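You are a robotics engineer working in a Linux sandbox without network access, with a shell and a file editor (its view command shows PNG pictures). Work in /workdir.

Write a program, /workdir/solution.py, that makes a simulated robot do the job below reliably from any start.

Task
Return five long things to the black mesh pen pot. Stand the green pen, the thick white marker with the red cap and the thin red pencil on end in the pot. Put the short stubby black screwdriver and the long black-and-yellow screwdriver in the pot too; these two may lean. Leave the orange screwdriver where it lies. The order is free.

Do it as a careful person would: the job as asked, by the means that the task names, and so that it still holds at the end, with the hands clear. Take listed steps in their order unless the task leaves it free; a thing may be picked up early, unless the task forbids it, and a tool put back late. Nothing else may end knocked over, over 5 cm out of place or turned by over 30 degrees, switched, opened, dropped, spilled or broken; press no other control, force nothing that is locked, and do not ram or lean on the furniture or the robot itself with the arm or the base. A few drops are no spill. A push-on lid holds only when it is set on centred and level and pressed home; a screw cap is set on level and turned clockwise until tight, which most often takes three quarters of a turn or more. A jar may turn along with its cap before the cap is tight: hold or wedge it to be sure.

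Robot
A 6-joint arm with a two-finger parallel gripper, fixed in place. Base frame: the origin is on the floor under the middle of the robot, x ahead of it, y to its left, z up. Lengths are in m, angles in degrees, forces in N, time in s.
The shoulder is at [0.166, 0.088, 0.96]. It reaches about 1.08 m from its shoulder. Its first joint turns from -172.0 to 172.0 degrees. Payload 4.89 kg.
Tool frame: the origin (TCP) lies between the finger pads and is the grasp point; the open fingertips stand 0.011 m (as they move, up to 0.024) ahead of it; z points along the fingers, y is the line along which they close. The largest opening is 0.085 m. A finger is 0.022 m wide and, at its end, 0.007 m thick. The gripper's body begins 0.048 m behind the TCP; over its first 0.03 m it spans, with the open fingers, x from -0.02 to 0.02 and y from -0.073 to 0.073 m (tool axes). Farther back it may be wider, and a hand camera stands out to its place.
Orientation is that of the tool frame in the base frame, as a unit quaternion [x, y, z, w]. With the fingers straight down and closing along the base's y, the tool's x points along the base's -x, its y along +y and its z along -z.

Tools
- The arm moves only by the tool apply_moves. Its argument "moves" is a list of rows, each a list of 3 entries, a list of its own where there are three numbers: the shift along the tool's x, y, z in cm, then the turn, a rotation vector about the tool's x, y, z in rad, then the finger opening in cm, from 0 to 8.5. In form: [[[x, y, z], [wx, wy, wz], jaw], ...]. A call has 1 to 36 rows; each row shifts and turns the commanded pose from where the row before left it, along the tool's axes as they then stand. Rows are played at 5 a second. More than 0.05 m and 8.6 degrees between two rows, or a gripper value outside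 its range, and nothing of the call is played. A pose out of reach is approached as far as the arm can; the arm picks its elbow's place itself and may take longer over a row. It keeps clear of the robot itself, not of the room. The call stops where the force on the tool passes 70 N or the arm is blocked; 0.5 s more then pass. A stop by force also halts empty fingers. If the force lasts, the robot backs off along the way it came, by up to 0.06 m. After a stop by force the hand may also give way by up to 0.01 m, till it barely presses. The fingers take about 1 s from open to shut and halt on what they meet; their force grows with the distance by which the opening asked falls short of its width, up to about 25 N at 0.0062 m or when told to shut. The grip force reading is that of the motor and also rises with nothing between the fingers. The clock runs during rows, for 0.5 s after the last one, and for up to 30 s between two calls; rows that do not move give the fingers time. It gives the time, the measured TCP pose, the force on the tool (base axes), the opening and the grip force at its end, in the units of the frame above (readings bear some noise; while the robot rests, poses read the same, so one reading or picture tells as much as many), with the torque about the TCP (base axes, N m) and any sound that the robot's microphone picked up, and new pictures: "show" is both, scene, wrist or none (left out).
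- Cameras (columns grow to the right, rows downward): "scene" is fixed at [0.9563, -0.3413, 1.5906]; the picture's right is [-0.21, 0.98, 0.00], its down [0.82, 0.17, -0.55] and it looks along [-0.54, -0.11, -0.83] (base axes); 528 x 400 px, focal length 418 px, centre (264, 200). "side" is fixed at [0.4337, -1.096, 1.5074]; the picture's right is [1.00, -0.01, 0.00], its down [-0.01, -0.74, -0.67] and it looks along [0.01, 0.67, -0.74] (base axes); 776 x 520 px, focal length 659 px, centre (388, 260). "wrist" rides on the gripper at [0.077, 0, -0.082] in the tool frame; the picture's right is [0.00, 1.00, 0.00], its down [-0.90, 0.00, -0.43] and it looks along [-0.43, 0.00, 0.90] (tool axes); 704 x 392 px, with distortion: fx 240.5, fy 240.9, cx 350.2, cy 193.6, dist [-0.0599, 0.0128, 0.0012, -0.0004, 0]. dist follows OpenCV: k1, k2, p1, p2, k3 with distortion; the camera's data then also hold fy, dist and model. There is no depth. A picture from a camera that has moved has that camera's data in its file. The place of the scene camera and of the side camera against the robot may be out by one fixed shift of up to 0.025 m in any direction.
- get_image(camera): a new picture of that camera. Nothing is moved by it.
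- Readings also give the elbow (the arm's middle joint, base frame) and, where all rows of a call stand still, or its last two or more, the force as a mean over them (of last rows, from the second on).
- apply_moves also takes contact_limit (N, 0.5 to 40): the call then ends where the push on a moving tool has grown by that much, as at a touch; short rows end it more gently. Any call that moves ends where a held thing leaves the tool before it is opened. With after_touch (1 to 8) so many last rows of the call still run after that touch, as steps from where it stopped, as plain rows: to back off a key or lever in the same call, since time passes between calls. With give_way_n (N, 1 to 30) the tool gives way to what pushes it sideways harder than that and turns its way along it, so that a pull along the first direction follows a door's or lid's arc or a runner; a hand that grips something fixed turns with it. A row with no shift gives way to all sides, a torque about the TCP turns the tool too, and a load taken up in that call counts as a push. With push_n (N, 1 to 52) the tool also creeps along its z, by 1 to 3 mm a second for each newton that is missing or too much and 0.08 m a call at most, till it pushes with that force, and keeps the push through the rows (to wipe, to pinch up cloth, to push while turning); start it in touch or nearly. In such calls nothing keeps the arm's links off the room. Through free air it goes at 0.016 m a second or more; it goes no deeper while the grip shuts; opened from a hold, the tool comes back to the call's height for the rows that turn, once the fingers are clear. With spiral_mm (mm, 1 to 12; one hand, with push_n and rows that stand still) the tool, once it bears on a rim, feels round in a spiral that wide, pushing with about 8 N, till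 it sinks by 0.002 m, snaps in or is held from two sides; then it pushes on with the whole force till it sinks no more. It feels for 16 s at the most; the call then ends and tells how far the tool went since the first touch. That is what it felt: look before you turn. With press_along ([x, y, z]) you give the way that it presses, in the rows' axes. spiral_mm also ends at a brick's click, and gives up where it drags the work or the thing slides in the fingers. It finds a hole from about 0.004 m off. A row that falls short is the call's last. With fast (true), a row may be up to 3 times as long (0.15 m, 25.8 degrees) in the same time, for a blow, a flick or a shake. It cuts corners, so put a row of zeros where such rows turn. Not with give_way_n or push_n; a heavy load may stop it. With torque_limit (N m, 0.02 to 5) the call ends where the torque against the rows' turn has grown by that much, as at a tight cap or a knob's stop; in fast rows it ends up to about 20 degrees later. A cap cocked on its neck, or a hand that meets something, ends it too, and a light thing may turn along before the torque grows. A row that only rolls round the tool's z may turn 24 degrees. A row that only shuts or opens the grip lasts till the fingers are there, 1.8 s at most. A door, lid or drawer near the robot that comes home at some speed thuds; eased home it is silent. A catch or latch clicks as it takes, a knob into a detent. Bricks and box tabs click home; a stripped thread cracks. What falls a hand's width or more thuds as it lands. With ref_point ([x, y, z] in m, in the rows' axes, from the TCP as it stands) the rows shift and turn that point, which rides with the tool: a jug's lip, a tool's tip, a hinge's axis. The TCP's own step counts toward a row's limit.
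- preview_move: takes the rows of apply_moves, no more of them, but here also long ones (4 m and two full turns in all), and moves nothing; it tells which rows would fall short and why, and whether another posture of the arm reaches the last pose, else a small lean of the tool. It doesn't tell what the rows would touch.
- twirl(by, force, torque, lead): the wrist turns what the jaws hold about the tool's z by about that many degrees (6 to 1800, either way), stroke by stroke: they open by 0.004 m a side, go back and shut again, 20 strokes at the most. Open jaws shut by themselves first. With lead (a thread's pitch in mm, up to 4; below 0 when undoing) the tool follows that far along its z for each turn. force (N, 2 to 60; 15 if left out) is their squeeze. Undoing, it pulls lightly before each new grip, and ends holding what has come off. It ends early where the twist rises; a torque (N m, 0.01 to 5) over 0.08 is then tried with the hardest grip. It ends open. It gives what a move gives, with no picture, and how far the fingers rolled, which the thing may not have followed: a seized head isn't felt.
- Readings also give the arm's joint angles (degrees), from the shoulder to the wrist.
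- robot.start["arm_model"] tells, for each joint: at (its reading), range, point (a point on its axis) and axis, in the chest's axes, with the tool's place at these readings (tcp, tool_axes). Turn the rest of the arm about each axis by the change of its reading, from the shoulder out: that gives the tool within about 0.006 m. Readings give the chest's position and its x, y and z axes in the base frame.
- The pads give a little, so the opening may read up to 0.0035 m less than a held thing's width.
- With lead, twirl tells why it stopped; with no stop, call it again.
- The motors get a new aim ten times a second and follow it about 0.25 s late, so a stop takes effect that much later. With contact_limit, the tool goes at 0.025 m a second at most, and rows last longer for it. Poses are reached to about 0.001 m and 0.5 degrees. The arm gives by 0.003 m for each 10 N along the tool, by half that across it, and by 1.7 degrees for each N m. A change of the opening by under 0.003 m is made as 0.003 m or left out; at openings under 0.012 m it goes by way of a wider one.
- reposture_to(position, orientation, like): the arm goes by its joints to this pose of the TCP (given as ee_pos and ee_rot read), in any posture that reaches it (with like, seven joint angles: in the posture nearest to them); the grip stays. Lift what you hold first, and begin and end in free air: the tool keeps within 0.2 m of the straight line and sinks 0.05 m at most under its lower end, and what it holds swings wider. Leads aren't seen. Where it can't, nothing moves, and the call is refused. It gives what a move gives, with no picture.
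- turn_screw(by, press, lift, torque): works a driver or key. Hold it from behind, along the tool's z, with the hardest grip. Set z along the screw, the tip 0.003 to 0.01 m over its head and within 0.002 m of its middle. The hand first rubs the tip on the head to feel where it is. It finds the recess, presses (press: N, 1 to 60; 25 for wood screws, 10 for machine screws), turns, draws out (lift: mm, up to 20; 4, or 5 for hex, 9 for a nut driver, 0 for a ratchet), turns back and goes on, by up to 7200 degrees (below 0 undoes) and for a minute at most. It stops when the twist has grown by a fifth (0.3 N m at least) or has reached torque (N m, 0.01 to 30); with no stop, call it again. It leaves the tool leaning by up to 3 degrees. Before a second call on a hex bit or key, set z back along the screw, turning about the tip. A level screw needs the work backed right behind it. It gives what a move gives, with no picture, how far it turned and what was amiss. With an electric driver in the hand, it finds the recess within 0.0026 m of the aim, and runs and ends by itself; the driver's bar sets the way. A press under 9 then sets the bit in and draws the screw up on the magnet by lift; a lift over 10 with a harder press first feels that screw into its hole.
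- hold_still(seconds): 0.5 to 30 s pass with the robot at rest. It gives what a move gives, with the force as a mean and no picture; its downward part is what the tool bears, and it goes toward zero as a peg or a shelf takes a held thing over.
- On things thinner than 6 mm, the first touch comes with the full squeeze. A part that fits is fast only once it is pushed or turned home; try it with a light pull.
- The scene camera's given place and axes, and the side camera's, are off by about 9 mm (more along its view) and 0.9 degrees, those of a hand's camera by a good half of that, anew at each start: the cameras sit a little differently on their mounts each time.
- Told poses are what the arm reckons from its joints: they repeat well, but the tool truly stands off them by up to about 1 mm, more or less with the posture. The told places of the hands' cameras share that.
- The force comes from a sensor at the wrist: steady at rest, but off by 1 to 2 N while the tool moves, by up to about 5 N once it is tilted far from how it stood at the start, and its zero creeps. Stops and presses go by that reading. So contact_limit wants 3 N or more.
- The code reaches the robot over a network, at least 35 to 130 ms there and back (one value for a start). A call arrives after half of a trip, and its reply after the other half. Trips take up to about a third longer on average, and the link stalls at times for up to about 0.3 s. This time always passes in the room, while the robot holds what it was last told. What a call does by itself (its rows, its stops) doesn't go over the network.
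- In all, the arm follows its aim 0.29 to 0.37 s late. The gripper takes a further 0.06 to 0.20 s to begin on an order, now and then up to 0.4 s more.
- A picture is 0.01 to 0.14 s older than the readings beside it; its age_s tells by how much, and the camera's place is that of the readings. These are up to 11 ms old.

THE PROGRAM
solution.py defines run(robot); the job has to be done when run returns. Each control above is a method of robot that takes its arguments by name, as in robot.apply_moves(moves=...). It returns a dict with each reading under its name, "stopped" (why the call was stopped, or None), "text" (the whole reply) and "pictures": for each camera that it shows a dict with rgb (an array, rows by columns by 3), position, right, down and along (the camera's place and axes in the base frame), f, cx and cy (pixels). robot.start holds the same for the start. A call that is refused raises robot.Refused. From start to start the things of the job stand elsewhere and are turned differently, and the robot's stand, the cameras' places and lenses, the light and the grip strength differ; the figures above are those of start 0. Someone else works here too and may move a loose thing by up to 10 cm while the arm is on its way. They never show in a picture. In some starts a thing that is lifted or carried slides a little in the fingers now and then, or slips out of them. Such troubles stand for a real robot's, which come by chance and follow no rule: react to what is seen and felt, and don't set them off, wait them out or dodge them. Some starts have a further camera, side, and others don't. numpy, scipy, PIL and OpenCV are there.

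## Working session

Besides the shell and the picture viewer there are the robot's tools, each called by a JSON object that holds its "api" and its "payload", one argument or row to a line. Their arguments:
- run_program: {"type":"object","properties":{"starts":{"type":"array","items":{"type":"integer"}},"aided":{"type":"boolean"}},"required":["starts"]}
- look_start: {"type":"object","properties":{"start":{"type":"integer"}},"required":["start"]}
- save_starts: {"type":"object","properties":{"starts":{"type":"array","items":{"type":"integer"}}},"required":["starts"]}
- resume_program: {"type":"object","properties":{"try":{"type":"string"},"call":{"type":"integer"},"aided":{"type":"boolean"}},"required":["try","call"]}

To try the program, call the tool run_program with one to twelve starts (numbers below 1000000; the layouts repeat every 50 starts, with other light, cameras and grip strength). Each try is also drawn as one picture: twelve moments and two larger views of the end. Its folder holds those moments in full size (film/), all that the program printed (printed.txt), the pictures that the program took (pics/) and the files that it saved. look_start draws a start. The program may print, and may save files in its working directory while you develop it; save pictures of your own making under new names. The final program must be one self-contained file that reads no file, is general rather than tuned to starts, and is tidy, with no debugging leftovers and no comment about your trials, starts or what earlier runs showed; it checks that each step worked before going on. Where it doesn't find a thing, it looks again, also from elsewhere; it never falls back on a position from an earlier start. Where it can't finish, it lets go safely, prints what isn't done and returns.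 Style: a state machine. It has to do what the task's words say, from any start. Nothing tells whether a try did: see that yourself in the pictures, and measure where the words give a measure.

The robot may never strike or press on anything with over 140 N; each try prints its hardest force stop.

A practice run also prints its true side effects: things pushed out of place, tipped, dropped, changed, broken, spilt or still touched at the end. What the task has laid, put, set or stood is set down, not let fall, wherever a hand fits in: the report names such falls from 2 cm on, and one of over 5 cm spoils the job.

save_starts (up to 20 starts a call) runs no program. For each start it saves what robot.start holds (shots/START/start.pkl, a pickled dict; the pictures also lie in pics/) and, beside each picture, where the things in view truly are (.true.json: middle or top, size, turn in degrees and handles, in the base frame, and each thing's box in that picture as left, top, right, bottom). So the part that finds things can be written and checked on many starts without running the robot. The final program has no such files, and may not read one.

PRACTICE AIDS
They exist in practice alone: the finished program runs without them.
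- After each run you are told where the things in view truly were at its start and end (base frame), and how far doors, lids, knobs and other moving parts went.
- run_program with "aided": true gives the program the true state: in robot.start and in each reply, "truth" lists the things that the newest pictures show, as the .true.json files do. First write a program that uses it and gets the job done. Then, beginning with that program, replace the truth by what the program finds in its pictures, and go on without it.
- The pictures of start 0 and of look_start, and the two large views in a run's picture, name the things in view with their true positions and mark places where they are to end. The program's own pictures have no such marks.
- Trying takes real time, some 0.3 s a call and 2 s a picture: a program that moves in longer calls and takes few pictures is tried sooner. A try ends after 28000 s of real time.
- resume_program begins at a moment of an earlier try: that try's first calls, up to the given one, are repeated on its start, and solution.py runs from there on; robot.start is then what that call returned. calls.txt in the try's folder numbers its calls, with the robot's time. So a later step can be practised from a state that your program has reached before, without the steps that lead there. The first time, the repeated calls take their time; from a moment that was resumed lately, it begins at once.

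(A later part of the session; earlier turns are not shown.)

```bash
cd /workdir; cat src/a_head.py src/b_things.py src/b_things2.py src/e_room.py
```

```text
"""Return five long things to the mesh pen pot.

Each thing is taken near one end with the hand tilted along it, swung upright,
lowered into its own part of the pot till it touches the bottom, and let go.
All places come from the cameras: the things are modelled as bodies of
revolution with coloured bands, and the pot as two wire rings.

Lengths are in metres and angles in radians unless a name says otherwise.
"""
import contextlib
import copy
import itertools
import math
from dataclasses import dataclass

import cv2
import numpy as np
from scipy.optimize import least_squares
from scipy.spatial.transform import Rotation

MM = 0.001
DEG = math.pi / 180
UP = np.array([0.0, 0.0, 1.0])


# ---------------------------------------------------------------- geometry

def unit(v):
    v = np.asarray(v, float)
    return v / np.maximum(np.linalg.norm(v, axis=-1, keepdims=True), 1e-12)


def heading(angle):
    """Level unit vector(s) at this angle from the base's x axis."""
    angle = np.asarray(angle, float)
    return np.stack([np.cos(angle), np.sin(angle), np.zeros_like(angle)], -1)


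def bearing(v):
    return math.atan2(v[1], v[0])


def turn(rotvec):
    return Rotation.from_rotvec(rotvec).as_matrix()


def turn_between(a, b):
    """Rotation vector, in the axes of a, that takes orientation a to b."""
    return Rotation.from_matrix(a.T @ b).as_rotvec()


def axes_from(z, x):
    """Orientation with this z axis and an x axis as near as can be to x."""
    z = unit(z)
    x = unit(x - z * (x @ z))
    return np.column_stack([x, np.cross(z, x), z])


@dataclass
class Pose:
    p: np.ndarray
    R: np.ndarray

    def apply(self, points):
        return np.asarray(points) @ self.R.T + self.p

    def local(self, points):
        return (np.asarray(points) - self.p) @ self.R

    def shifted(self, shift):
        return Pose(self.p + shift, self.R)

    def towards(self, other, share):
        return Pose(self.p + share * (other.p - self.p), self.R @ turn(share * turn_between(self.R, other.R)))

    def apart(self, other):
        return np.linalg.norm(other.p - self.p), np.linalg.norm(turn_between(self.R, other.R))


# ---------------------------------------------------------------- the things

LIGHT, RED, GREEN, YELLOW, TINT, WARM = range(6)

BENCH_HEIGHT = 0.75  # nominal; measured at the start
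POT_HEIGHT = 0.098
POT_RADIUS = 0.040
POT_BORE = 0.0375
POT_FLOOR = 0.003


@dataclass(frozen=True)
class Kind:
    """A long thing. Its figures are in mm and degrees; places run along its axis from its middle."""
    name: str
    outline: tuple  # (place, radius)
    bands: tuple  # (from, to, colour)
    rest: float  # height of its middle when it lies
    pitch: float  # slope of its axis when it lies
    balance: float  # place to hold it at when it is only moved
    grips: tuple  # (end that goes into the pot first, place of the fingertips)
    slants: tuple  # slopes of the fingers as they take it, best first
    slot: tuple  # its foot in the pot: distance from the middle, and bearing as seen from the robot

    @property
    def half(self):
        return self.outline[-1][0] * MM

    def radius(self, place):
        return np.interp(np.asarray(place) / MM, *zip(*self.outline)) * MM

    def lying_axis(self, angle):
        return math.cos(self.pitch * DEG) * heading(angle) + math.sin(self.pitch * DEG) * UP

    def lying(self, spot, angle, bench):
        return Rod(self, np.array([spot[0], spot[1], bench + self.rest * MM]), self.lying_axis(angle))


STUBBY = Kind("stubby screwdriver",
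              outline=((-47.5, 11), (-44, 15.3), (-38, 17.2), (-22, 16.7), (-8, 13), (0, 13.6), (3.9, 10), (4, 3),
                       (41, 3), (47.5, 1)),
              bands=(),
              rest=14.5, pitch=-8.5, balance=-26, grips=((-1, 27),), slants=(35, 40, 30), slot=(17.5, 18))
MARKER = Kind("marker",
              outline=((-67.5, 8.5), (18, 8.7), (20, 9.3), (62, 9.2), (67.5, 5)),
              bands=((-67.5, -62, RED), (-62, 18, LIGHT), (20, 67, RED)),
              rest=9.2, pitch=0, balance=0, grips=((-1, 44),), slants=(45, 55, 65), slot=(22, -78))
PEN = Kind("pen",
           outline=((-71, 2.4), (-64.1, 2.4), (-64, 4), (-60, 5), (54, 4.8), (71, 0.8)),
           bands=((-64, -14, GREEN), (-12, 19, GREEN)),
           rest=5.0, pitch=0, balance=0, grips=((-1, 40), (1, -42)), slants=(45, 55, 65), slot=(14, -135))
PENCIL = Kind("pencil",
              outline=((-87, 3.6), (71, 3.9), (87, 0.8)),
              bands=((-87, -78, LIGHT), (-65.5, 71, RED), (72.5, 84, LIGHT)),
              rest=3.8, pitch=0, balance=0, grips=((-1, 50), (1, -50)), slants=(45, 55, 65), slot=(16, 118))
DRIVER = Kind("long screwdriver",
              outline=((-109, 7), (-105, 13), (-97, 16.5), (-52, 16), (-26, 12.6), (-8, 13.6), (-0.6, 9), (-0.5, 2.6),
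                       (109, 2.6)),
              bands=((-109, -91.5, YELLOW), (-25.5, -0.5, YELLOW)),
              rest=12.8, pitch=-3.3, balance=-45, grips=((1, -52),), slants=(45, 55, 65, 75), slot=(10, 175))
KINDS = (STUBBY, MARKER, PEN, PENCIL, DRIVER)  # shortest first, so the hand always works above the rest
STANDING = (MARKER, PEN, PENCIL)


@dataclass
class Rod:
    """Where a long thing is, and how well the pictures bore that out."""
    kind: Kind
    centre: np.ndarray
    axis: np.ndarray
    score: float = 0.0

    def at(self, place):
        return self.centre + np.asarray(place)[..., None] * self.axis

    def spheres(self):
        places = np.linspace(-self.kind.half, self.kind.half, 25)
        radii = np.minimum(self.kind.radius(places), np.maximum(self.kind.half - abs(places), 2 * MM))
        return np.column_stack([self.at(places), radii])

    def moved(self, pose):
        return Rod(self.kind, pose.apply(self.centre), pose.R @ self.axis, self.score)

    def seen_from(self, pose):
        return Rod(self.kind, pose.local(self.centre), self.axis @ pose.R, self.score)

    def apart(self, other):
        """The larger of the distances between their like ends."""
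        ends = np.array([-1, 1]) * self.kind.half
        return float(np.linalg.norm(self.at(ends) - other.at(ends), axis=1).max())

    def overlap(self, other):
        """The share of its body that, seen from above, lies within the other."""
        mine, theirs = self.spheres(), other.spheres()
        off = np.linalg.norm(mine[:, None, :2] - theirs[:, :2], axis=2) - theirs[:, 3]
        return float(np.average(off.min(axis=1) < 3 * MM, weights=mine[:, 3]))

    def lean(self):
        return math.acos(min(abs(self.axis[2]), 1))


# ---------------------------------------------------------------- the hand

FINGER_HALF_WIDTH = 0.011
WIDE_OPEN = 0.085


def fingertip_reach(gap):
    """How far the fingertips stand ahead of the TCP; they move on an arc."""
    return math.sqrt(0.0575 ** 2 - (gap / 2 - 0.0057) ** 2) - 0.0333


def hand_spheres(gap):
    """Fingers, gripper body and camera as rows of (x, y, z, radius) in the tool frame."""
    tip, half = fingertip_reach(gap), gap / 2
    finger = [(0.007, half + 0.004, tip - back, 0.004) for back in (0.004, 0.011, 0.018, 0.026)]
    finger += [(0.007, half + out, tip - back, 0.0065)
               for out, back in ((0.008, 0.032), (0.016, 0.041), (0.025, 0.051))]
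    finger += [(0.012, half + 0.007, tip - 0.047, 0.008), (0.006, half / 2 + 0.041, -0.048, 0.012),
               (0.006, 0.058, -0.068, 0.014), (0.006, 0.05, -0.088, 0.016), (0.008, 0.02, -0.06, 0.014)]
    rows = [(sx * x, sy * y, z, r) for x, y, z, r in finger for sx in (-1, 1) for sy in (-1, 1)]
    rows += [(0, 0, -0.1, 0.042), (0, 0, -0.135, 0.045), (0.08, 0, -0.09, 0.026), (0.055, 0, -0.105, 0.02)]
    return np.array(rows)


def hand_outline(gap, tool):
    """Corner points of convex solids that hold the parts of the hand in the hand camera's sight."""
    tip, half = fingertip_reach(gap), gap / 2
    parts = [[(0.0125, half - 0.001, tip + 0.002), (0.0125, half + 0.011, tip + 0.002),
              (0.0125, half - 0.001, tip - 0.04), (0.0125, half + 0.016, tip - 0.04)],
             [(0.016, half - 0.001, tip - 0.033), (0.016, half + 0.033, tip - 0.041),
              (0.022, half - 0.001, tip - 0.05), (0.022, 0.004, -0.075), (0.022, 0.078, -0.062)],
             [(0.03, 0, -0.062), (0.03, 0.045, -0.062), (0.03, 0, -0.075), (0.03, 0.045, -0.075)]]
    return [tool.apply([(sx * x, sy * y, z) for x, y, z in part for sx in (-1, 1)])
            for part in parts for sy in (-1, 1)]


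# ---------------------------------------------------------------- the room

CLUTTER_HEIGHT = 0.04  # what else lies about near the job is no taller
JOB_RADIUS = 0.55  # nothing of the job is farther from its centre
RAISED = 0.11
STRAY = 0.1  # someone else may have moved a thing this far
STAND_MIDDLE, STAND_HALF, STAND_DROP = np.array([0.025, 0.0]), np.array([0.155, 0.18]), 0.163
MAST, MAST_RADIUS = np.array([-0.088, -0.13]), 0.055  # the robot's own mast, with the berth that the arm gives it


def place_spheres(spheres, pose):
    return np.column_stack([pose.apply(spheres[:, :3]), spheres[:, 3]])


def gap_between(a, b):
    """Least distance between two sets of spheres."""
    return float((np.linalg.norm(a[:, None, :3] - b[None, :, :3], axis=2) - a[:, None, 3] - b[None, :, 3]).min())


class Room:
    """What is known to stand where, and how clear of it a pose keeps."""

    def __init__(self, kin):
        self.kin = kin
        self.bench = BENCH_HEIGHT
        self.centre = None  # of the part of the bench where the job is
        self.pot = None  # middle of its underside
        self.pot_found = False  # at the latest look for it
        self.lying = {}
        self.potted = {}
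        self.last_seen = {}
        self.lookalikes = {kind: [] for kind in KINDS}  # poses at which a thing seemed to be, but couldn't be taken

    def note_lying(self, rod):
        self.lying[rod.kind] = self.last_seen[rod.kind] = rod

    def doubt(self, kind):
        """Have a thing looked for anew, with less trust in what it was taken to be."""
        self.lookalikes[kind].append(self.lying.pop(kind))

    def doubts(self, rod):
        return sum(rod.apart(wrong) < 0.03 for wrong in self.lookalikes[rod.kind])

    def note_lost(self, rod):
        """A thing has left the fingers here. Over the pot, it is taken to have fallen in; returns whether it is."""
        kind = rod.kind
        if math.dist(rod.centre[:2], self.pot[:2]) < 2 * POT_RADIUS and rod.centre[2] > self.bench + CLUTTER_HEIGHT:
            self.potted[kind] = Rod(kind, self.pot + kind.half * UP, math.copysign(1, rod.axis[2]) * UP)
        else:
            self.last_seen[kind] = kind.lying(rod.centre, bearing(rod.axis), self.bench)
        return kind in self.potted

    def note_pot(self, place):
        for rod in self.potted.values():
            rod.centre = rod.centre + place - self.pot
        self.pot = place

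    def pot_gap(self, spheres, hollow=False):
        if self.pot is None:
            return 1.0
        local = spheres[:, :3] - self.pot
        radius = np.hypot(local[:, 0], local[:, 1])
        sideways = np.maximum(radius - POT_RADIUS, POT_BORE - radius if hollow else 0)
        return float((np.hypot(np.maximum(sideways, 0), np.maximum(local[:, 2] - POT_HEIGHT, 0)) - spheres[:, 3]).min())

    def things_gap(self, spheres, skip=None):
        rods = [rod for kind, rod in {**self.last_seen, **self.potted}.items() if kind is not skip]
        return min([gap_between(spheres, rod.spheres()) for rod in rods], default=1.0)

    def stand_gap(self, spheres):
        beside = np.linalg.norm(np.maximum(abs(spheres[:, :2] - STAND_MIDDLE) - STAND_HALF, 0), axis=1)
        plate = np.hypot(beside, np.maximum(spheres[:, 2] - (self.kin.base[2] - STAND_DROP), 0))
        local = spheres[:, :3] - self.kin.base
        column = np.hypot(np.hypot(local[:, 0], local[:, 1]), np.maximum(local[:, 2], 0)) - 0.08
        return float((np.minimum(plate, column) - spheres[:, 3]).min())

    def clears_mast(self, q):
        links = self.kin.forward(q)[1]
        return (np.linalg.norm(links[:, :2] - MAST, axis=1) - links[:, 3]).min() > MAST_RADIUS

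    def arm_fits(self, pose):
        q = self.kin.joints(pose)
        if q is None:
            return False
        links = self.kin.forward(q)[1]
        return bool((links[:, 2] - links[:, 3]).min() > self.bench + CLUTTER_HEIGHT and self.stand_gap(links) > 0.025
                    and self.clears_mast(q) and min(self.pot_gap(links), self.things_gap(links)) > 0.015)

    def hand_gap(self, pose, opening, skip=None, hollow=False):
        hand = place_spheres(hand_spheres(opening), pose)
        return min(self.pot_gap(hand, hollow), self.things_gap(hand, skip))

    def pot_top(self):
        return max([self.bench + POT_HEIGHT] + [rod.spheres()[:, 2].max() for rod in self.potted.values()])

    def headroom(self, spheres):
        """How far these spheres are above where anything could be in their way."""
        near = True if self.pot is None else (np.linalg.norm(spheres[:, :2] - self.pot[:2], axis=1) - spheres[:, 3]
                                              < POT_RADIUS + STRAY)
        floor = np.where(near, self.pot_top() + 0.02, self.bench + CLUTTER_HEIGHT + 0.02)
        return float((spheres[:, 2] - spheres[:, 3] - floor).min())

    def above(self, pose, load, least=RAISED):
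        """The pose straight above this one from which the hand can swing away."""
        return pose.shifted(max(least, -self.headroom(place_spheres(load, pose))) * UP)

    def postures_between(self, start, goal):
        """The wrist turns evenly, while the tool keeps as near to the straight line as it can."""
        even = np.linspace(start, goal, int(abs(goal - start).max() / (3 * DEG)) + 2)
        poses = [self.kin.forward(q)[0] for q in even]
        direct = np.linspace(poses[0].p, poses[-1].p, len(even))
        for share in (1, 0.5):
            line = [self.kin.joints(pose.shifted(share * (p - pose.p))) for pose, p in zip(poses, direct)]
            if all(q is not None and self.clears_mast(q) for q in line) and abs(np.diff(line, axis=0)).max() < 9 * DEG:
                return np.array(line)
        return even

    def swing(self, start, goal, load):
        """A path between two postures, arched over whatever is in the way.

        load holds the spheres of the hand and of what it carries. The path comes in rows of a playable size.
        """
        line = self.postures_between(start, goal)
        count = len(line)
        by_shoulder = np.clip(line[:, 1:2] / (30 * DEG), 0, 1)  # an upright upper arm leaves it to the elbow
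        rise = by_shoulder * [0, -1, 0, -1, 0, 0] + (1 - by_shoulder) * [0, 0, -1, -1, 0, 0]
        need = np.zeros(count)
        for i, q in enumerate(line):
            for need[i] in np.arange(0, 40, 1.0) * DEG:
                pose, links = self.kin.forward(q + need[i] * rise[i])
                spheres = np.vstack([links, place_spheres(load, pose)])
                if self.headroom(spheres) >= 0 and self.stand_gap(spheres) > 0.02:
                    break
        steps = abs(np.arange(count)[:, None] - np.arange(count))
        arch = np.maximum((need - 0.7 * DEG * steps).max(axis=1), 0)
        corners = np.vstack([start, line + arch[:, None] * rise, goal])
        path, last = [], self.kin.forward(start)[0]
        for a, b in zip(corners, corners[1:]):
            for q in np.linspace(a, b, int(abs(b - a).max() / (0.4 * DEG)) + 2)[1:]:
                pose = self.kin.forward(q)[0]
                distance, angle = last.apart(pose)
                if distance > 0.03 or angle > 6.5 * DEG:
                    path.append(pose)
                    last = pose
        return path + [self.kin.forward(goal)[0]]
```

```bash
cd /workdir; cat src/f_plan.py src/g_eyes.py src/d_arm.py
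```

```text
# ---------------------------------------------------------------- planning

HOVER = 0.04  # the last look at a lying thing is taken this far above its grip
TIP_CLEARANCE = 1.2 * MM
RIM_BERTH = 5 * MM  # so that a clip doesn't catch on the rim


@dataclass
class Grip:
    """A way to take a lying thing. The fingers slope towards one of its ends, and the camera looks over it."""
    kind: Kind
    end: int
    place: float
    slant: float
    potting: bool  # that end can go into the pot; else the thing can only be moved

    @property
    def width(self):
        return 2 * float(self.kind.radius(self.place + np.array([-12, 0, 12]) * MM).max())

    @property
    def opening(self):
        return self.width + 0.018

    def pose(self, rod, bench):
        along, c, s = heading(bearing(self.end * rod.axis)), math.cos(self.slant), math.sin(self.slant)
        R = axes_from(c * along - s * UP, s * along + c * UP)
        tips = np.append(rod.at(self.place)[:2], bench + TIP_CLEARANCE + FINGER_HALF_WIDTH * c)
        return Pose(tips - fingertip_reach(self.width) * R[:, 2], R)

    def like(self, other):
        return (self.kind, self.end, self.place) == (other.kind, other.end, other.place)

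    def fits(self, room, rod, margin=5 * MM):
        """Whether the arm gets down to this grip and up again without meeting anything."""
        pose = self.pose(rod, room.bench)
        top = room.above(pose, np.vstack([hand_spheres(self.opening), rod.seen_from(pose).spheres()]))
        return (all(room.arm_fits(pose.towards(top, share)) for share in (0, 0.5, 1))
                and all(room.hand_gap(pose.towards(top, share), self.opening, self.kind) > margin
                        for share in np.linspace(0, 1, 12)))


def potting_grips(kind):
    return [Grip(kind, end, place * MM, slant * DEG, True) for slant in kind.slants for end, place in kind.grips]


def moving_grips(kind):
    places = [kind.balance * MM + share * kind.half for share in (0, 0.25, -0.25, 0.5, -0.5)]
    return [Grip(kind, end, place, slant * DEG, False) for place in places if abs(place) < kind.half - 0.015
            for slant in (90, 75, 60, 45) for end in (1, -1)]


def pose_holding(held, place, point, axis, closing):
    """The tool's pose that puts this place of the held thing at a point, with its axis and the pads set so."""
    R = axes_from(axis, closing) @ axes_from(held.axis, np.array([0.0, 1.0, 0.0])).T
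    return Pose(point - R @ held.at(place), R)


def plan_lift(room, pose, load, kind):
    """Where to lift a thing to: up, and in over the bench as far as the way is free."""
    inward = (room.pot - pose.p) * [1, 1, 0]
    for reach in np.linspace(np.clip(np.linalg.norm(inward) - 0.25, 0, 0.15), 0, 4):
        top = room.above(pose.shifted(reach * unit(inward)), load)
        path = [pose.towards(top, share) for share in np.linspace(0.1, 1, 10)]
        if all(room.arm_fits(step) and room.things_gap(place_spheres(load, step), kind) > 5 * MM for step in path):
            break
    return top


def plan_lay(room, rod, grip):
    """Where to lay a thing, carried in this grip, so that it can then be taken for the pot."""
    kind = rod.kind
    ends = np.array([-1, 1]) * kind.half
    corners = np.vstack([seen.at([-seen.kind.half, seen.kind.half]) for seen in room.last_seen.values()])
    free = cv2.convexHull(corners[:, :2].astype(np.float32))  # the things came from bare bench
    options = []
    for spot in level_grid(rod.centre - 0.24, rod.centre + 0.25, 0, 0.03).reshape(-1, 3):
        for swivel in np.arange(-180, 180, 15) * DEG:
            laid = kind.lying(spot, bearing(rod.axis) + swivel, room.bench)
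            outside = sum(max(0.02 - cv2.pointPolygonTest(free, end[:2].tolist(), True), 0) for end in laid.at(ends))
            options.append((np.linalg.norm(laid.centre - rod.centre) + 0.03 * abs(swivel) + 5 * outside, laid))
    options.sort(key=lambda option: option[0])
    best = [other for other in potting_grips(kind) if other.slant == kind.slants[0] * DEG]
    for _, laid in options[:2500]:
        if room.things_gap(laid.spheres(), kind) < 0.03 or room.pot_gap(laid.spheres()) < 0.05:
            continue
        askew = [kind.lying(laid.centre, bearing(laid.axis) + error * DEG, room.bench) for error in (-12, 12, 0)]
        if grip.fits(room, laid) and any(all(other.fits(room, lie) for lie in askew) for other in best):
            return laid
    return None


@dataclass
class Slot:
    """A way to stand the held thing in the pot: straight down, leaning out at the end unless its foot is broad."""
    radius: float
    angle: float
    hand: float  # the bearing along which the hand reaches in

    def pose(self, pot, held, end, height):
        """The tool's pose with the thing's foot this far above the pot's bottom."""
        kind, out = held.kind, heading(self.angle)
        spare = POT_BORE - RIM_BERTH - self.radius - float(kind.radius(end * (kind.half - POT_HEIGHT + POT_FLOOR)))
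        lean = 0 if kind.radius(end * kind.half) > 8 * MM else math.atan2(spare, POT_HEIGHT - POT_FLOOR)
        lean *= np.interp(height, [0, 0.04], [1, 0])
        girth = float(kind.radius(end * (kind.half - 0.01)))
        entry = min(self.radius, max(POT_BORE - girth - max(0.014, 1.2 * girth), 0))
        foot = pot + np.interp(height, [0.055, 0.09], [self.radius, entry]) * out + (POT_FLOOR + height) * UP
        return pose_holding(held, end * kind.half, foot, -end * (math.cos(lean) * UP + math.sin(lean) * out),
                            heading(self.hand + math.pi / 2))


def plan_slot(room, held, grip, gap, blocked):
    """The slot nearest to the thing's own that leaves room for it and for the hand. Slots in blocked have failed."""
    kind = held.kind
    ahead = bearing(room.pot - room.kin.base) - 8 * DEG
    best, lowest = None, math.inf
    for swivel, inward, hand in sorted(itertools.product(range(-180, 180, 15), (0, 6), (0, -20, 20, -40, 40, -60, 60)),
                                       key=lambda option: abs(option[0]) + abs(option[2])):
        slot = Slot((kind.slot[0] - inward) * MM, ahead + (kind.slot[1] + swivel) * DEG, ahead + hand * DEG)
        cost = abs(swivel) / 20 + inward / 3 + abs(hand) / 30
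        cost += sum(8 * max(0, 1 - np.linalg.norm(slot.radius * heading(slot.angle) - foot) / 0.02) for foot in blocked)
        if cost >= lowest:
            continue
        poses = [slot.pose(room.pot, held, grip.end, height) for height in (0, 0.02, 0.04, 0.055, 0.075, 0.095)]
        top = room.above(poses[2], np.vstack([hand_spheres(gap), held.spheres()]))
        back = backed_off(poses[0])
        if not all(room.arm_fits(pose) for pose in (poses[0], poses[2], top)):
            continue
        hand_room = [place_spheres(hand_spheres(gap + 0.008), pose)
                     for pose in poses + [poses[0].towards(back, 0.5), back]]
        rim_gap = min(room.pot_gap(spheres, True) for spheres in hand_room)
        hand_gap = min(room.things_gap(spheres, kind) for spheres in hand_room)
        rod_gap = min(room.things_gap(held.moved(pose).spheres(), kind) for pose in poses)
        cost += (2 * max(0, 4 * MM - rim_gap) + max(0, 5 * MM - hand_gap) + max(0, 4 * MM - rod_gap)) / MM
        if cost < lowest and rim_gap > 0:
            best, lowest = slot, cost
    return best


def plan_regrip(room, rod, tried):
    """A grip on the top of a thing that stands in the pot, with the pose for it; None if there is no room.

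    It shuns the poses that have been tried.
    """
    kind, end = rod.kind, -int(np.sign(rod.axis[2]))
    flat = kind.lying((0, 0), 0, 4 * MM)
    options = []
    for slant, inset, angle in itertools.product((45, 55, 65, 75), (26, 20, 14), range(0, 360, 15)):
        grip = Grip(kind, end, -end * (kind.half - inset * MM), slant * DEG, True)
        held = flat.seen_from(grip.pose(flat, 0))
        pose = pose_holding(held, 0, rod.centre, rod.axis, heading(angle * DEG))
        back = backed_off(pose)
        path = [pose, pose.towards(back, 0.5), *(back.shifted(rise * UP) for rise in (0, 0.02, 0.04, 0.07, RAISED))]
        drawn = drawn_along(pose, rod)
        top = room.above(drawn, np.vstack([hand_spheres(grip.width), held.spheres()]))
        if all(room.arm_fits(step) for step in (pose, back, path[-1], drawn, top)):
            gap = min(room.hand_gap(step, grip.opening, kind, True) for step in path)
            repeats = sum(distance < 0.02 and swivel < 30 * DEG for distance, swivel in map(pose.apart, tried))
            options += [(min(gap / MM, 6) + inset / 5 - slant / 15 - 3 * repeats, grip, pose)] if gap > MM else []
    for _, grip, pose in sorted(options, key=lambda option: -option[0])[:12]:
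        if plan_slot(room, rod.seen_from(pose), grip, grip.width, []):
            return grip, pose
    return None


def backed_off(pose):
    return pose.shifted(-0.045 * pose.R[:, 2])


def drawn_along(pose, rod):
    """The pose that has a potted thing drawn out along itself and a little off the rim."""
    return pose.shifted(POT_HEIGHT * (np.sign(rod.axis[2]) * rod.axis + 0.15 * UP))


# ---------------------------------------------------------------- looking about

THING_SEEN = 0.44
STILL_SEEN = 0.38
POTTED_SEEN = {STUBBY: 0.25, MARKER: 0.3, PEN: 0.18, PENCIL: 0.26, DRIVER: 0.22}
POT_SEEN = 0.28
POT_GLIMPSED = 0.2
NEARBY = STRAY + 0.04


class Eyes:
    """Takes pictures with the hand camera, and keeps the room up to date from them."""

    def __init__(self, robot, arm, room):
        self.robot, self.arm, self.room = robot, arm, room
        self.lens = arm.pose.local(robot.start["pictures"]["wrist"]["position"])
        self.mount = np.zeros(6)
        self.first_views = []
        self.before = {}  # the first views with a thing masked, once it is known where it lay

    def snap(self):
        """A picture from where the hand is, with what it holds masked."""
        arm = self.arm
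        view = View(self.robot.get_image(camera="wrist")["pictures"]["wrist"], arm.pose, arm.gap).mount(self.mount)
        return view if arm.held is None else view.without(arm.held.moved(arm.pose))

    def swing_to(self, pose):
        goal = self.arm.kin.joints(pose)
        if goal is None:
            raise Trouble("a pose is out of reach")
        self.arm.follow(self.room.swing(self.arm.q, goal, self.arm.load()))

    def look(self, target, distance, twist=0, slant=0):
        """Views (one, or none if the arm can't get there) of a spot, along a bearing and slope given in degrees."""
        outward = bearing(target - self.arm.kin.base)
        for tilt, share in itertools.product(np.arange(slant, 56, 10) * DEG, (1, 0.5, 0)):
            ahead = heading(outward + share * twist * DEG)
            sight = math.sin(tilt) * ahead - math.cos(tilt) * UP
            R = axes_from(sight, -ahead - math.tan(tilt) * UP) @ turn([0, 8 * DEG, 0])
            pose = Pose(target - distance * sight - R @ self.lens, R)
            pose = pose.shifted(max(0, -self.room.headroom(place_spheres(self.arm.load(), pose))) * UP)
            if self.room.arm_fits(pose):
                with contextlib.suppress(FellShort):
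                    self.swing_to(pose)
                return [self.snap()]
        return []

    def look_round(self, centre, radius, count, distance=0.36, slant=0):
        """Views of spots on a circle."""
        first = bearing(centre - self.arm.kin.base) + math.pi / count
        spots = centre + radius * heading(first + np.arange(count) * math.tau / count)
        return [view for i, spot in enumerate(spots) for view in self.look(spot, distance, (-45, 45)[i % 2], slant)]

    def from_afar(self, kinds):
        """Rough places of these coloured things, and the bench's middle, from the fixed cameras."""
        views = [View(self.robot.get_image(camera=name)["pictures"][name])
                 for name in self.robot.start["pictures"] if name != "wrist"]
        aim = views[0].on_level(np.array([[0.0, 0.0, 1.0]]), self.room.bench)[0]
        places = []
        for kind in kinds:
            fits = [rod for view in views for rod in find_lying(kind, [view], self.room.bench, aim, 0.6)[:1]]
            places += [rod.centre for rod in sorted(fits, key=lambda rod: -rod.score)[:1] if rod.score > THING_SEEN]
        return places, aim

    def locate(self, kind, views, around, radius, least=THING_SEEN):
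        """Look for a lying thing in these views. Returns whether it was found."""
        room = self.room
        others = [rod for other, rod in room.lying.items() if other is not kind]
        company = [rod.centre for other, rod in room.last_seen.items() if other is not kind] + [around]

        def worth(rod):
            if math.dist(rod.centre, room.centre) > JOB_RADIUS or room.pot_gap(rod.spheres()) < -8 * MM:
                return 0
            shared = max(map(rod.overlap, others), default=0)
            there_before = max(fit_lying(rod, self.before.get(kind, [])).score - 0.2, 0)
            lonely = 0 if kind.bands else max(min(math.dist(rod.centre, spot) for spot in company) - 0.25, 0)
            return rod.score - 0.35 * shared - there_before - 0.5 * lonely - 0.1 * room.doubts(rod)

        rods = [rod for rod in find_lying(kind, views, room.bench, around, radius) if rod.score > least]
        worths = [worth(rod) for rod in rods]
        if max(worths, default=0) <= least:
            return False
        room.note_lying(rods[np.argmax(worths)])
        return True

    def note_taken(self, rod):
        """A thing has been taken from here, so whatever else looked like it at first is something else."""
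        self.before[rod.kind] = [view.without(rod) for view in self.before.get(rod.kind, self.first_views)]

    def track(self, rod, views):
        """Find a lying thing again, where it was or nearby. Returns whether it was found."""
        again = fit_lying(rod, views)
        found = self.locate(rod.kind, views, rod.centre, NEARBY)
        if again.apart(rod) < 0.012 and again.score > (self.room.lying[rod.kind].score - 0.05 if found else STILL_SEEN):
            self.room.note_lying(again)
            return True
        return found

    def track_potted(self, views):
        """Find how the things in the pot stand, the thick ones first. Returns those that don't show."""
        potted = self.room.potted
        for kind in filter(potted.get, (DRIVER, MARKER, PENCIL, PEN, STUBBY)):
            if kind is not STUBBY or len(potted) == 1 or potted[kind].score == 0:  # later it is hidden by the rest
                potted[kind] = fit_potted(potted[kind], views, self.room.pot)
            if kind in (DRIVER, MARKER):
                views = [view.without(potted[kind]) for view in views]
        return {kind for kind, rod in potted.items() if rod.score < POTTED_SEEN[kind]}

    def locate_pot(self, views, around, radius):
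        place, score = find_pot(views, self.room.bench, around, radius)
        unmoved = self.room.pot is not None and math.dist(place, self.room.pot) < 0.01
        self.room.pot_found = score > (POT_GLIMPSED if unmoved else POT_SEEN)
        if self.room.pot_found:
            self.room.note_pot(place)
        return self.room.pot_found

    def pot_strayed(self):
        """Whether a picture from where the hand is shows that the pot has left its place."""
        view, pot = self.snap(), self.room.pot
        nudges = level_grid((-4 * MM,) * 2, (5 * MM,) * 2, 0, 2 * MM).reshape(-1, 3)
        return view.sees(pot + RING_POINTS) > 0.3 and pot_score([view], pot + nudges, FINE).max() < POT_GLIMPSED


# ---------------------------------------------------------------- the arm

class Kinematics:
    """Closed-form model of the six-joint arm, elbow up and wrist unflipped."""

    def __init__(self, start):
        model = start["arm_model"]
        chest = np.array(start["chest position"])
        point = np.array(model["point"]) + chest
        axis = np.array(model["axis"])
        side = axis[1]

        def across(v, direction):
            return np.linalg.norm(v - direction * (v @ direction))

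        self.base = point[0]
        self.shoulder_offset = (point[1] - point[0]) @ side
        self.wrist_offset = (point[5] - point[0]) @ side
        self.upper_arm = across(point[3] - point[1], side)
        self.forearm = across(point[4] - point[3], side)
        self.wrist = across(point[6] - point[5], axis[6])
        self.hand = (np.array(model["tcp"]) + chest - point[5]) @ axis[6]
        self.limits = np.delete(np.array(model["range"]), 2, axis=0) * DEG

    def joints(self, pose):
        """Joint angles for a pose, or None if it is out of reach or near a limit."""
        z = pose.R[:, 2]
        centre = pose.p - self.hand * z - self.base
        radius = math.hypot(centre[0], centre[1])
        if radius < self.wrist_offset + 0.1:
            return None
        q1 = bearing(centre) - math.asin(self.wrist_offset / radius)
        out, side = heading(q1), heading(q1 + math.pi / 2)
        link = unit(np.cross(z, side))
        target = centre - self.wrist * link
        r, h = target @ out, target[2]
        bend = (r * r + h * h - self.upper_arm ** 2 - self.forearm ** 2) / (2 * self.upper_arm * self.forearm)
        if abs(bend) > 0.985 or abs(z @ side) > 0.94:
            return None
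        q3 = math.acos(bend)
        q2 = math.atan2(r, h) - math.atan2(self.forearm * math.sin(q3), self.upper_arm + self.forearm * bend)
        q = np.array([q1, q2, q3, q2 + q3 - math.atan2(-link[2], link @ out), math.acos(z @ side),
                      math.atan2(link @ pose.R[:, 1], -link @ pose.R[:, 0])])
        inside = np.all(q > self.limits[:, 0] + DEG) and np.all(q < self.limits[:, 1] - DEG)
        return q if inside else None

    def forward(self, q):
        """The tool's pose, and the arm's links as rows of (x, y, z, radius)."""
        out, side = heading(q[0]), heading(q[0] + math.pi / 2)
        elbow = self.base + self.upper_arm * (math.sin(q[1]) * out + math.cos(q[1]) * UP)
        wrist = elbow + self.forearm * (math.sin(q[1] + q[2]) * out + math.cos(q[1] + q[2]) * UP)
        pitch = q[1] + q[2] - q[3]
        link = math.cos(pitch) * out - math.sin(pitch) * UP
        z = math.cos(q[4]) * side + math.sin(q[4]) * np.cross(side, link)
        x = -math.cos(q[5]) * link - math.sin(q[5]) * np.cross(z, link)
        knuckle = wrist + self.wrist_offset * side
        centre = knuckle + self.wrist * link
        balls = [elbow + self.shoulder_offset * side, *np.linspace(elbow, wrist, 9)[:-1],
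                 wrist - 0.02 * side, wrist + 0.06 * side, knuckle - 0.02 * link, knuckle + 0.05 * link,
                 centre - 0.02 * z, centre + 0.03 * z, centre + 0.07 * z]
        radii = [0.065] * 3 + [0.05] * 6 + [0.058] * 5 + [0.048] * 2
        return Pose(centre + self.hand * z, axes_from(z, x)), np.column_stack([balls, radii])


class Trouble(Exception):
    """A step didn't go as planned."""


class FellShort(Trouble):
    """The arm didn't get to where it was sent, though nothing stopped it."""


class Arm:
    """Plays paths of tool poses on the robot and keeps its latest readings."""

    def __init__(self, robot):
        self.robot = robot
        self.kin = Kinematics(robot.start)
        self.opening = WIDE_OPEN
        self.held = None  # what is in the fingers, in the tool frame
        self.read(robot.start)

    def read(self, reply):
        self.pose = Pose(np.array(reply["ee_pos"]), Rotation.from_quat(reply["ee_rot"]).as_matrix())
        self.gap = reply["finger_gap"]
        self.q = np.delete(np.array(reply["joint angles"]), 2) * DEG

    def load(self):
        """Spheres of the hand and of what it holds, in the tool frame."""
        if self.held is None:
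            return hand_spheres(self.opening)
        return np.vstack([hand_spheres(self.gap), self.held.spheres()])

    def follow(self, path, touch=None):
        """One row for each pose of the path. With touch, in N, it ends at a push that hard and returns True."""
        options = {"contact_limit": touch} if touch else {}
        for first in range(0, len(path), 36):
            rows, last = [], self.pose
            for pose in path[first:first + 36]:
                rows.append([(last.local(pose.p) * 100).tolist(), turn_between(last.R, pose.R).tolist(),
                             self.opening * 100])
                last = pose
            reply = self.robot.apply_moves(moves=rows, **options)
            self.read(reply)
            if touch and "as much as was asked" in (reply["stopped"] or ""):
                return True
            if reply["stopped"]:
                raise Trouble(reply["stopped"])
            if self.held is not None and self.gap < 2 * MM:
                raise Trouble("the fingers are empty")
            distance, angle = self.pose.apart(last)
            if distance > 0.012 or angle > 5 * DEG:
                raise FellShort("the arm fell short of where it was sent")
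        return False

    def straight(self, goal, step=0.025, touch=None):
        distance, angle = self.pose.apart(goal)
        count = max(1, math.ceil(distance / step), math.ceil(angle / (200 * step * DEG)))
        return self.follow([self.pose.towards(goal, (i + 1) / count) for i in range(count)], touch)

    def set_opening(self, opening):
        self.opening = min(opening, WIDE_OPEN)
        self.read(self.robot.apply_moves(moves=[[[0, 0, 0], [0, 0, 0], self.opening * 100]]))
```

```bash
cd /workdir; cat src/c_view.py src/c_view2.py
```

```text
# ---------------------------------------------------------------- pictures

FINE = 1.2  # pixels either side of an edge at which a finished fit is judged


def colour_maps(rgb):
    """Per pixel: log brightness, how red, green and yellow it is, how coloured at all, and how warm a grey."""
    image = cv2.GaussianBlur(rgb.astype(np.float32), (0, 0), 0.7)
    r, g, b = cv2.split(image)
    top = image.max(axis=2) + 15
    yellow = np.minimum(r, g) - b + np.clip(np.minimum(r, g) - 200, 0, 25)  # in strong light it bleaches
    colours = [r - g - np.maximum(g - b, 0), g - np.maximum(r, b), np.minimum(yellow, 2.2 * yellow - 3.4 * abs(r - g)),
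               0.8 * top - 12 - image.min(axis=2)]
    warmth = cv2.GaussianBlur(np.log((r + 12) / (b + 12)), (0, 0), 0.8)
    return cv2.merge([np.log(image.mean(axis=2) + 12)] + [np.maximum(c / top - 0.04, 0) for c in colours] + [warmth])


class View:
    """One picture, with its camera. For the hand camera, tool and gap say how the hand stood."""

    def __init__(self, picture, tool=None, gap=None):
        self.told = Pose(np.array(picture["position"]),
                         np.column_stack([picture["right"], picture["down"], picture["along"]]))
        self.camera = self.told
        self.tool = tool
        self.focal = np.array([picture["f"], picture.get("fy", picture["f"])])
        self.middle = np.array([picture["cx"], picture["cy"]])
        self.dist = np.array(picture.get("dist", np.zeros(5)), float)
        self.maps = colour_maps(picture["rgb"])
        self.clear = np.zeros(self.maps.shape[:2], np.float32)
        self.clear[2:-2, 2:-2] = 1
        if tool is not None:
            self.cover(hand_outline(gap, tool))

    def mount(self, error):
        """Correct the camera's told place by a shift and a turn along its own axes."""
        self.camera = Pose(self.told.apply(error[:3]), self.told.R @ turn(error[3:6]))
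        return self

    def cover(self, solids):
        """Mark what these convex solids hide."""
        for corners in solids:
            pixels = self.project(corners)
            pixels = pixels[pixels[:, 0] > -900].astype(np.int32)
            if len(pixels):
                cv2.fillConvexPoly(self.clear, cv2.convexHull(pixels), 0)

    def without(self, rod):
        """This view with a thing masked."""
        view, balls = copy.copy(self), rod.spheres()
        rings = balls[:, None, :3] + (balls[:, None, 3:] + MM) * heading(np.arange(8) * 45 * DEG) @ self.camera.R.T
        view.clear = self.clear.copy()
        view.cover(np.concatenate([rings[:-1], rings[1:]], axis=1))
        return view

    def project(self, points):
        local = self.camera.local(points).astype(np.float32)
        depth = np.maximum(local[..., 2], 1e-4)
        x, y = local[..., 0] / depth, local[..., 1] / depth
        k1, k2, p1, p2, k3 = self.dist.tolist()
        r2 = np.minimum(x * x + y * y, 9)
        radial = 1 + r2 * (k1 + r2 * (k2 + r2 * k3))
        pixels = np.stack([x * radial + 2 * p1 * x * y + p2 * (r2 + 2 * x * x),
                           y * radial + 2 * p2 * x * y + p1 * (r2 + 2 * y * y)], -1)
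        pixels = (pixels * self.focal + self.middle).astype(np.float32)
        pixels[r2 >= 9] = -1000
        return pixels

    def rays(self, pixels):
        """Directions, in the camera's axes, that these pixels look along."""
        matrix = np.array([[self.focal[0], 0, self.middle[0]], [0, self.focal[1], self.middle[1]], [0, 0, 1]])
        flat = cv2.undistortPointsIter(np.asarray(pixels, float).reshape(-1, 1, 2), matrix, self.dist, None, None,
                                       (cv2.TERM_CRITERIA_COUNT, 20, 0))[:, 0]
        return np.column_stack([flat, np.ones(len(flat))])

    def on_level(self, rays, height):
        rays = rays @ self.camera.R.T
        return self.camera.p + rays * ((height - self.camera.p[2]) / np.minimum(rays[:, 2:], -0.05))

    def sample(self, points):
        """The colour maps at a two-dimensional array of points, and whether each is in sight."""
        pixels = self.project(points)
        return (cv2.remap(self.maps, pixels, None, cv2.INTER_LINEAR, borderMode=cv2.BORDER_REPLICATE),
                cv2.remap(self.clear, pixels, None, cv2.INTER_NEAREST))

    def sample_round(self, centres, axes, points):
        """The same for points given round each of many axes: along it, towards the camera and sideways."""
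        side = unit(np.cross(axes, self.camera.p - centres))
        return self.sample(centres[:, None] + points @ np.stack([axes, np.cross(side, axes), side], axis=1))

    def pixel_size(self, point):
        return np.linalg.norm(point - self.camera.p, axis=-1) / self.focal[0]

    def sees(self, points):
        """The share of these points that is in sight."""
        return float(self.sample(np.atleast_2d(points)[None])[1].mean())


def level_grid(low, high, height, cell):
    x, y = np.meshgrid(np.arange(low[0], high[0], cell), np.arange(low[1], high[1], cell))
    return np.stack([x, y, np.full_like(x, height)], -1)


def best_views(views, points, count):
    """The views that show these points best: near, from above and unhidden."""
    middle = np.mean(points, axis=0)

    def worth(view):
        steep = max(unit(view.camera.p - middle)[2], 0.3)
        return view.sees(points) ** 2 * steep / view.pixel_size(middle)

    return [view for view in sorted(views, key=worth, reverse=True)[:count] if view.sees(points) > 0.3]


def soft(x, scale):
    return x / np.sqrt(x * x + scale * scale)


def peaks(scores, count, apart):
    """Cells of the highest scores, no two within so many cells."""
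    scores, found = scores.copy(), []
    for _ in range(count):
        row, column = np.unravel_index(np.argmax(scores), scores.shape)
        found.append((row, column))
        cv2.circle(scores, (int(column), int(row)), apart, -1.0, -1)
    return found


def climb(score, size, tries=160):
    """Cross-entropy search, from a spread of 1 round zero. score takes rows of offsets and a reach in pixels."""
    random = np.random.default_rng(0)
    mean, root = np.zeros(size), np.eye(size)
    best = mean
    for reach in (3, 3, 3, 2, 2, 1.5, FINE, FINE, FINE):
        draws = mean + random.standard_normal((tries, size)) @ root.T
        draws[0], draws[1] = mean, best
        order = np.argsort(-score(draws, reach))[:tries // 8]
        best, mean = draws[order[0]], draws[order].mean(axis=0)
        root = np.linalg.cholesky(np.cov(draws[order].T) + 0.15 * root @ root.T)
    return best


# ---------------------------------------------------------------- finding the long things

EDGE_SCALE = np.array([0.2, 0.15, 0.12, 0.1], np.float32)


class Probes:
    """Where to test a picture for a thing.

    Pairs of points lie either side of its outline and of the borders of its bands. A plain edge counts by how much
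    sharper it is than what lies just outside it, and any colour but its own counts against the thing.
    Points are given along the axis, towards the camera and sideways.
    """

    def __init__(self, kind, crosswise=1.0):
        rows = []  # point, step along, step sideways, room inside, bulge, map, signed, weight
        crest = []  # point, and the share of each map that may show there

        def colour_at(place):
            return next((colour for low, high, colour in kind.bands if low <= place / MM <= high), None)

        def pair(point, step, room, colour, weight, bulge=0.0):
            rows.append((*point, *step, room, bulge, colour or LIGHT, colour is not None, weight))

        for place in np.arange(-kind.half + 3 * MM, kind.half - MM, 4 * MM):
            r, colour = float(kind.radius(place)), colour_at(place)
            if abs(kind.radius(place + MM) - kind.radius(place - MM)) < 2 * MM:
                for side in (-1, 1):
                    pair((place, 0, side * r), (0, side), r, colour, 0.25 if kind.bands and colour is None else 1)
            if colour != LIGHT and colour == colour_at(place - 3 * MM) == colour_at(place + 3 * MM):
                crest.append((place, r, 0, *(3.0 * (index == colour) for index in range(WARM + 1))))
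        for low, high, colour in kind.bands:
            for place, way in ((low * MM, -1), (high * MM, 1)):
                r = float(kind.radius(place - way * 0.5 * MM))
                for angle in (-0.6, 0, 0.6) if kind.half - abs(place) > 2 * MM else ():
                    pair((place, r * math.cos(angle), r * math.sin(angle)), (way, 0), (high - low) * MM / 2, colour,
                         1.5 * crosswise)
        for way in (-1, 1):
            end = way * kind.half
            r = float(kind.radius(end))
            for angle in (-0.8, -0.3, 0.3, 0.8) if r > 3 * MM else (0,):
                pair((end, 0, r * math.sin(angle)), (way, 0), 4 * MM, colour_at(end - way * 2 * MM), crosswise,
                     -way * r * math.cos(angle))
        table = np.array(rows, float)
        self.at, self.room, self.bulge = table[:, :3], table[:, 5], np.outer(table[:, 6], [0, 1, 0])
        self.way = np.column_stack([table[:, 3], np.zeros(len(table)), table[:, 4]])
        self.map, self.signed, self.weight = table[:, 7].astype(int), table[:, 8] > 0, table[:, 9]
        self.crest, self.allowed = np.split(np.array(crest), [3], axis=1)

    def score(self, views, centres, axes, reach):
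        """For many poses at once: from about 0 on a bare bench to about 1 on the thing itself."""
        count, scale = len(self.at), EDGE_SCALE[self.map]
        index = np.arange(count)
        total = seen = stain = 0
        for view in views:
            step = reach * max(float(view.pixel_size(centres[0])), MM)
            at = self.at + np.sign(axes[0] @ (view.camera.p - centres[0])) * self.bulge
            values, clear = view.sample_round(centres, axes, np.vstack(
                [at - self.way * np.minimum(step, self.room)[:, None], at + self.way * step, at + 3 * self.way * step,
                 self.crest]))
            inside, outside, beyond = (values[:, index + part * count, self.map] for part in range(3))
            change = soft(inside - outside, scale)
            broadside = np.linalg.norm(np.cross(axes, unit(view.camera.p - centres)), axis=1, keepdims=True)
            both = clear[:, :count] * clear[:, count:2 * count] * np.minimum(2 * broadside, 1) ** 2
            sharpness = 1.5 * (abs(change) - abs(soft(outside - beyond, scale)))
            total = total + both * np.where(self.signed, change, sharpness)
            seen = seen + both
            crest = values[:, 3 * count:]
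            foreign = np.maximum(crest[..., TINT] - (crest * self.allowed).sum(axis=2), 0)
            stain = stain + (clear[:, 3 * count:] * soft(foreign, 0.15)).mean(axis=1) / len(views)
        return (total / np.maximum(seen, 1)) @ self.weight / self.weight.sum() - 0.6 * stain


class PlainLikeness:
    """Tells the stubby screwdriver, which has no colour, from a bench as dark as itself.

    Its handle has to show as a rounded body of a warmer grey with a sharp outline, and its shaft as a thin ridge
    that, unlike a cord, doesn't run on.
    """

    def __init__(self, kind):
        self.outline = Probes(kind, 2)
        s, w = (a.ravel() * MM for a in np.meshgrid(np.arange(-61, 18, 3), np.arange(-24, 25, 3)))
        handle = (s > -kind.half - 2 * MM) & (kind.radius(s) > np.maximum(abs(w), 5 * MM))
        keep = handle | (s < 0) | (abs(w) > 4 * MM)
        self.patch = np.column_stack([s, np.zeros_like(s), w])[keep]
        self.trend = np.linalg.qr(self.patch + [0, 1, 0])[0]
        self.on_handle = handle[keep]
        self.silhouette = unit(self.flat(1.0 * self.on_handle))
        self.line = np.r_[-72:-52:4, -40:0:4, 9:45:3, 54:71:4][:, None] * [MM, 0, 0]
        self.on_shaft = (self.line[:, 0] > 0) & (self.line[:, 0] < kind.half)
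        places = np.arange(-42, 2, 4) * MM
        self.flanks = [np.column_stack([places, 0 * places, side * (kind.radius(places) - 1.5 * MM)])
                       for side in (-1, 0, 1)]

    def flat(self, values):
        return values - values @ self.trend @ self.trend.T

    def score(self, views, centres, axes, reach):
        total = seen = 0
        for view in views:
            pixel = float(view.pixel_size(centres[0]))
            beside = np.array([0, 0, 2.5 * MM + reach * pixel])
            parts = [self.line - beside, self.line, self.line + beside, *self.flanks, self.patch]
            values, clear = view.sample_round(centres, axes, np.vstack(parts))
            cuts = np.cumsum([len(part) for part in parts])[:-1]
            left, line, right, near, crest, far, patch = np.split(values, cuts, axis=1)
            ridge = soft(np.maximum(abs(2 * line - left - right) - abs(left - right), 0)[..., LIGHT], 0.3)
            grey = clear[:, cuts[-1]:] * (patch[..., TINT] < 0.15)
            usual = (grey * patch[..., WARM]).sum(axis=1, keepdims=True) / (grey.sum(axis=1, keepdims=True) + 1e-3)
            warmth = self.flat(grey * (patch[..., WARM] - usual))
            glow = warmth.std(axis=1)
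            cues = [warmth @ self.silhouette / np.hypot(glow, 0.008) / math.sqrt(len(self.patch)), glow,
                    soft((crest - (near + far) / 2)[..., LIGHT], 0.2).mean(axis=1),
                    ridge[:, self.on_shaft].mean(axis=1), ridge[:, ~self.on_shaft].mean(axis=1),
                    (patch[:, self.on_handle, TINT] > 0.05).mean(axis=1),
                    self.outline.score([view], centres, axes, reach)]
            broadside = 1.05 - (axes @ unit(view.camera.p - centres[0])) ** 2
            weight = clear[:, :cuts[-1]].mean(axis=1) ** 6 * broadside ** 2 * MM / pixel
            total, seen = total + weight * np.array(cues), seen + weight
        warm, glow, rounded, shaft, cord, tint, sharp = total / (seen + 0.03)
        return (0.23 * (warm + rounded + shaft) + 0.35 * sharp
                - 0.5 * cord - 3 * np.maximum(glow - 0.06, 0) - 1.5 * np.maximum(tint - 0.03, 0))


PROBES = {kind: Probes(kind) for kind in KINDS}
ON_BENCH = {**PROBES, STUBBY: PlainLikeness(STUBBY)}


def fit_rod(rod, views, judge, pivot, shifts, turns, pull=0.0):
    """The pose near this one that fits the pictures best.

    The rod may shift along the given vectors, and turn about its pivot by the given rotation vectors; their
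    lengths are the doubts. pull is what it costs to stray that far.
    """
    def poses(offsets):
        axes = unit(rod.axis + np.cross(offsets[:, len(shifts):] @ turns, rod.axis))
        return rod.at(pivot) + offsets[:, :len(shifts)] @ shifts - pivot * axes, axes

    def score(offsets, reach):
        return judge.score(views, *poses(offsets), reach) - pull * (offsets ** 2).sum(axis=1)

    centres, axes = poses(climb(score, len(shifts) + len(turns))[None])
    return Rod(rod.kind, centres[0], axes[0], float(judge.score(views, centres, axes, FINE)[0]))


def fit_lying(rod, views):
    views = best_views(views, rod.spheres()[:, :3], 4)
    if not views:
        return Rod(rod.kind, rod.centre, rod.axis)
    along, across = heading(bearing(rod.axis) + np.array([0, math.pi / 2]))
    return fit_rod(rod, views, ON_BENCH[rod.kind], 0, [8 * MM * along, 4 * MM * across], [5 * DEG * UP])


def fit_potted(rod, views, pot):
    """How a thing stands in the pot; it may have rolled round the rim or slipped at its foot."""
    kind, up = rod.kind, np.sign(rod.axis[2])
    random = np.random.default_rng(0)
    play = POT_BORE - kind.radius(-up * (kind.half - 8 * MM))
    feet, at_rim = (np.minimum(spread * np.sqrt(random.random((7000, 1))), 1) * heading(random.random(7000) * math.tau)
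                    for spread in (1.1, 2))
    feet, at_rim = play * feet, (POT_BORE - kind.radius(up * (POT_HEIGHT - kind.half))) * at_rim
    axes = unit(at_rim + (POT_HEIGHT - POT_FLOOR) * UP - feet)
    axes[:200] = UP
    centres = pot + feet + POT_FLOOR * UP + kind.half * axes
    scores = PROBES[kind].score(views, centres, up * axes, 3)
    guesses = [rod] + [Rod(kind, centres[i], up * axes[i]) for i in np.argsort(-scores)[:3]]
    shifts, turns = np.diag([3 * MM, 3 * MM, MM]), 3 * DEG * np.eye(2, 3)
    fits = [fit_rod(guess, views, PROBES[kind], 0, shifts, turns, 0.005) for guess in guesses]
    return max(fits, key=lambda fit: fit.score - min(4 * fit.apart(rod), 0.03 if kind.bands else 0.15))


def guesses_by_colour(kind, views, bench):
    """Poses that put one of the thing's coloured bands on a patch of that colour."""
    height = bench + kind.rest * MM
    bands = [band for band in kind.bands if band[2] != LIGHT and band[1] - band[0] > 10]
    places = [(low + high) * MM / 2 for low, high, _ in bands] + [(bands[0][0] + bands[-1][1]) * MM / 2]
    guesses = []
    for view in views:
        patches = ((view.maps[..., bands[0][2]] > 0.13) & (view.clear > 0)).astype(np.uint8)
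        count, labels, stats, _ = cv2.connectedComponentsWithStats(cv2.dilate(patches, np.ones((3, 3), np.uint8)))
        for label in range(1, count):
            if stats[label, cv2.CC_STAT_AREA] < 30:
                continue
            points = view.on_level(view.rays(np.argwhere((labels == label) & (patches > 0))[:, ::-1]), height)
            middle = points.mean(axis=0)
            if len(points) < 8 or np.linalg.norm(middle - view.camera.p) > 3 * (view.camera.p[2] - height):
                continue
            sizes, ways = np.linalg.eigh(np.cov(points[:, :2].T))
            if (2.5 * MM) ** 2 < sizes[1] < (0.6 * kind.half) ** 2 and sizes[0] < (14 * MM) ** 2:
                angles = bearing(ways[:, 1]) + np.arange(0, 180, 180 if sizes[1] > 9 * sizes[0] else 6) * DEG
                guesses += [best_turn(kind, [view], [middle], places, angles + flip) for flip in (0, math.pi)]
    return guesses


def guesses_by_warmth(kind, views, bench, around, radius):
    """Poses that put the thing's handle on a patch of warmer grey than its surroundings."""
    cell = 3 * MM
    grid = level_grid(around - radius, around + radius, bench + kind.rest * MM, cell)
    total = weights = 0
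    for view in views:
        maps, clear = view.sample(grid)
        clear = cv2.erode(clear, np.ones((3, 3))) * (maps[..., TINT] < 0.12)
        usual, share = (cv2.GaussianBlur(layer, (0, 0), 25 * MM / cell) for layer in (maps[..., WARM] * clear, clear))
        weight = clear * unit(view.camera.p - grid)[..., 2] ** 4
        total, weights = total + weight * soft(maps[..., WARM] - usual / (share + 1e-3), 0.03), weights + weight
    warmth = cv2.GaussianBlur(total / (weights + 0.2), (0, 0), 8 * MM / cell)
    nudges = level_grid((-12 * MM,) * 2, (13 * MM,) * 2, 0, 6 * MM).reshape(-1, 3)
    spots = [(grid[at], best_views(views, grid[at][None], 2)) for at in peaks(warmth, int(50 * radius), 9)]
    return [best_turn(kind, near, spot + nudges, [kind.balance * MM], np.arange(0, 360, 10) * DEG)
            for spot, near in spots if near]


def best_turn(kind, views, spots, places, angles):
    """The best of the lying poses that have one of these places of the thing over one of these spots."""
    centres = np.array([spot - place * heading(angles) for spot in spots for place in places]).reshape(-1, 3)
    axes = np.tile(kind.lying_axis(angles), (len(spots) * len(places), 1))
    scores = ON_BENCH[kind].score(views, centres, axes, 3)
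    best = int(np.argmax(scores))
    return Rod(kind, centres[best], axes[best], float(scores[best]))


def find_lying(kind, views, bench, around, radius):
    """The likeliest poses of a thing on the bench within this radius, best first."""
    if not views:
        return []
    if kind.bands:
        guesses = guesses_by_colour(kind, views, bench)
    else:
        guesses = guesses_by_warmth(kind, views, bench, around, radius)
    chosen = []
    for guess in sorted(guesses, key=lambda rod: -rod.score):
        if np.linalg.norm((guess.centre - around)[:2]) < radius and all(guess.apart(rod) > 0.015 for rod in chosen):
            chosen.append(guess)
    return sorted((fit_lying(guess, views) for guess in chosen[:8]), key=lambda rod: -rod.score)
```

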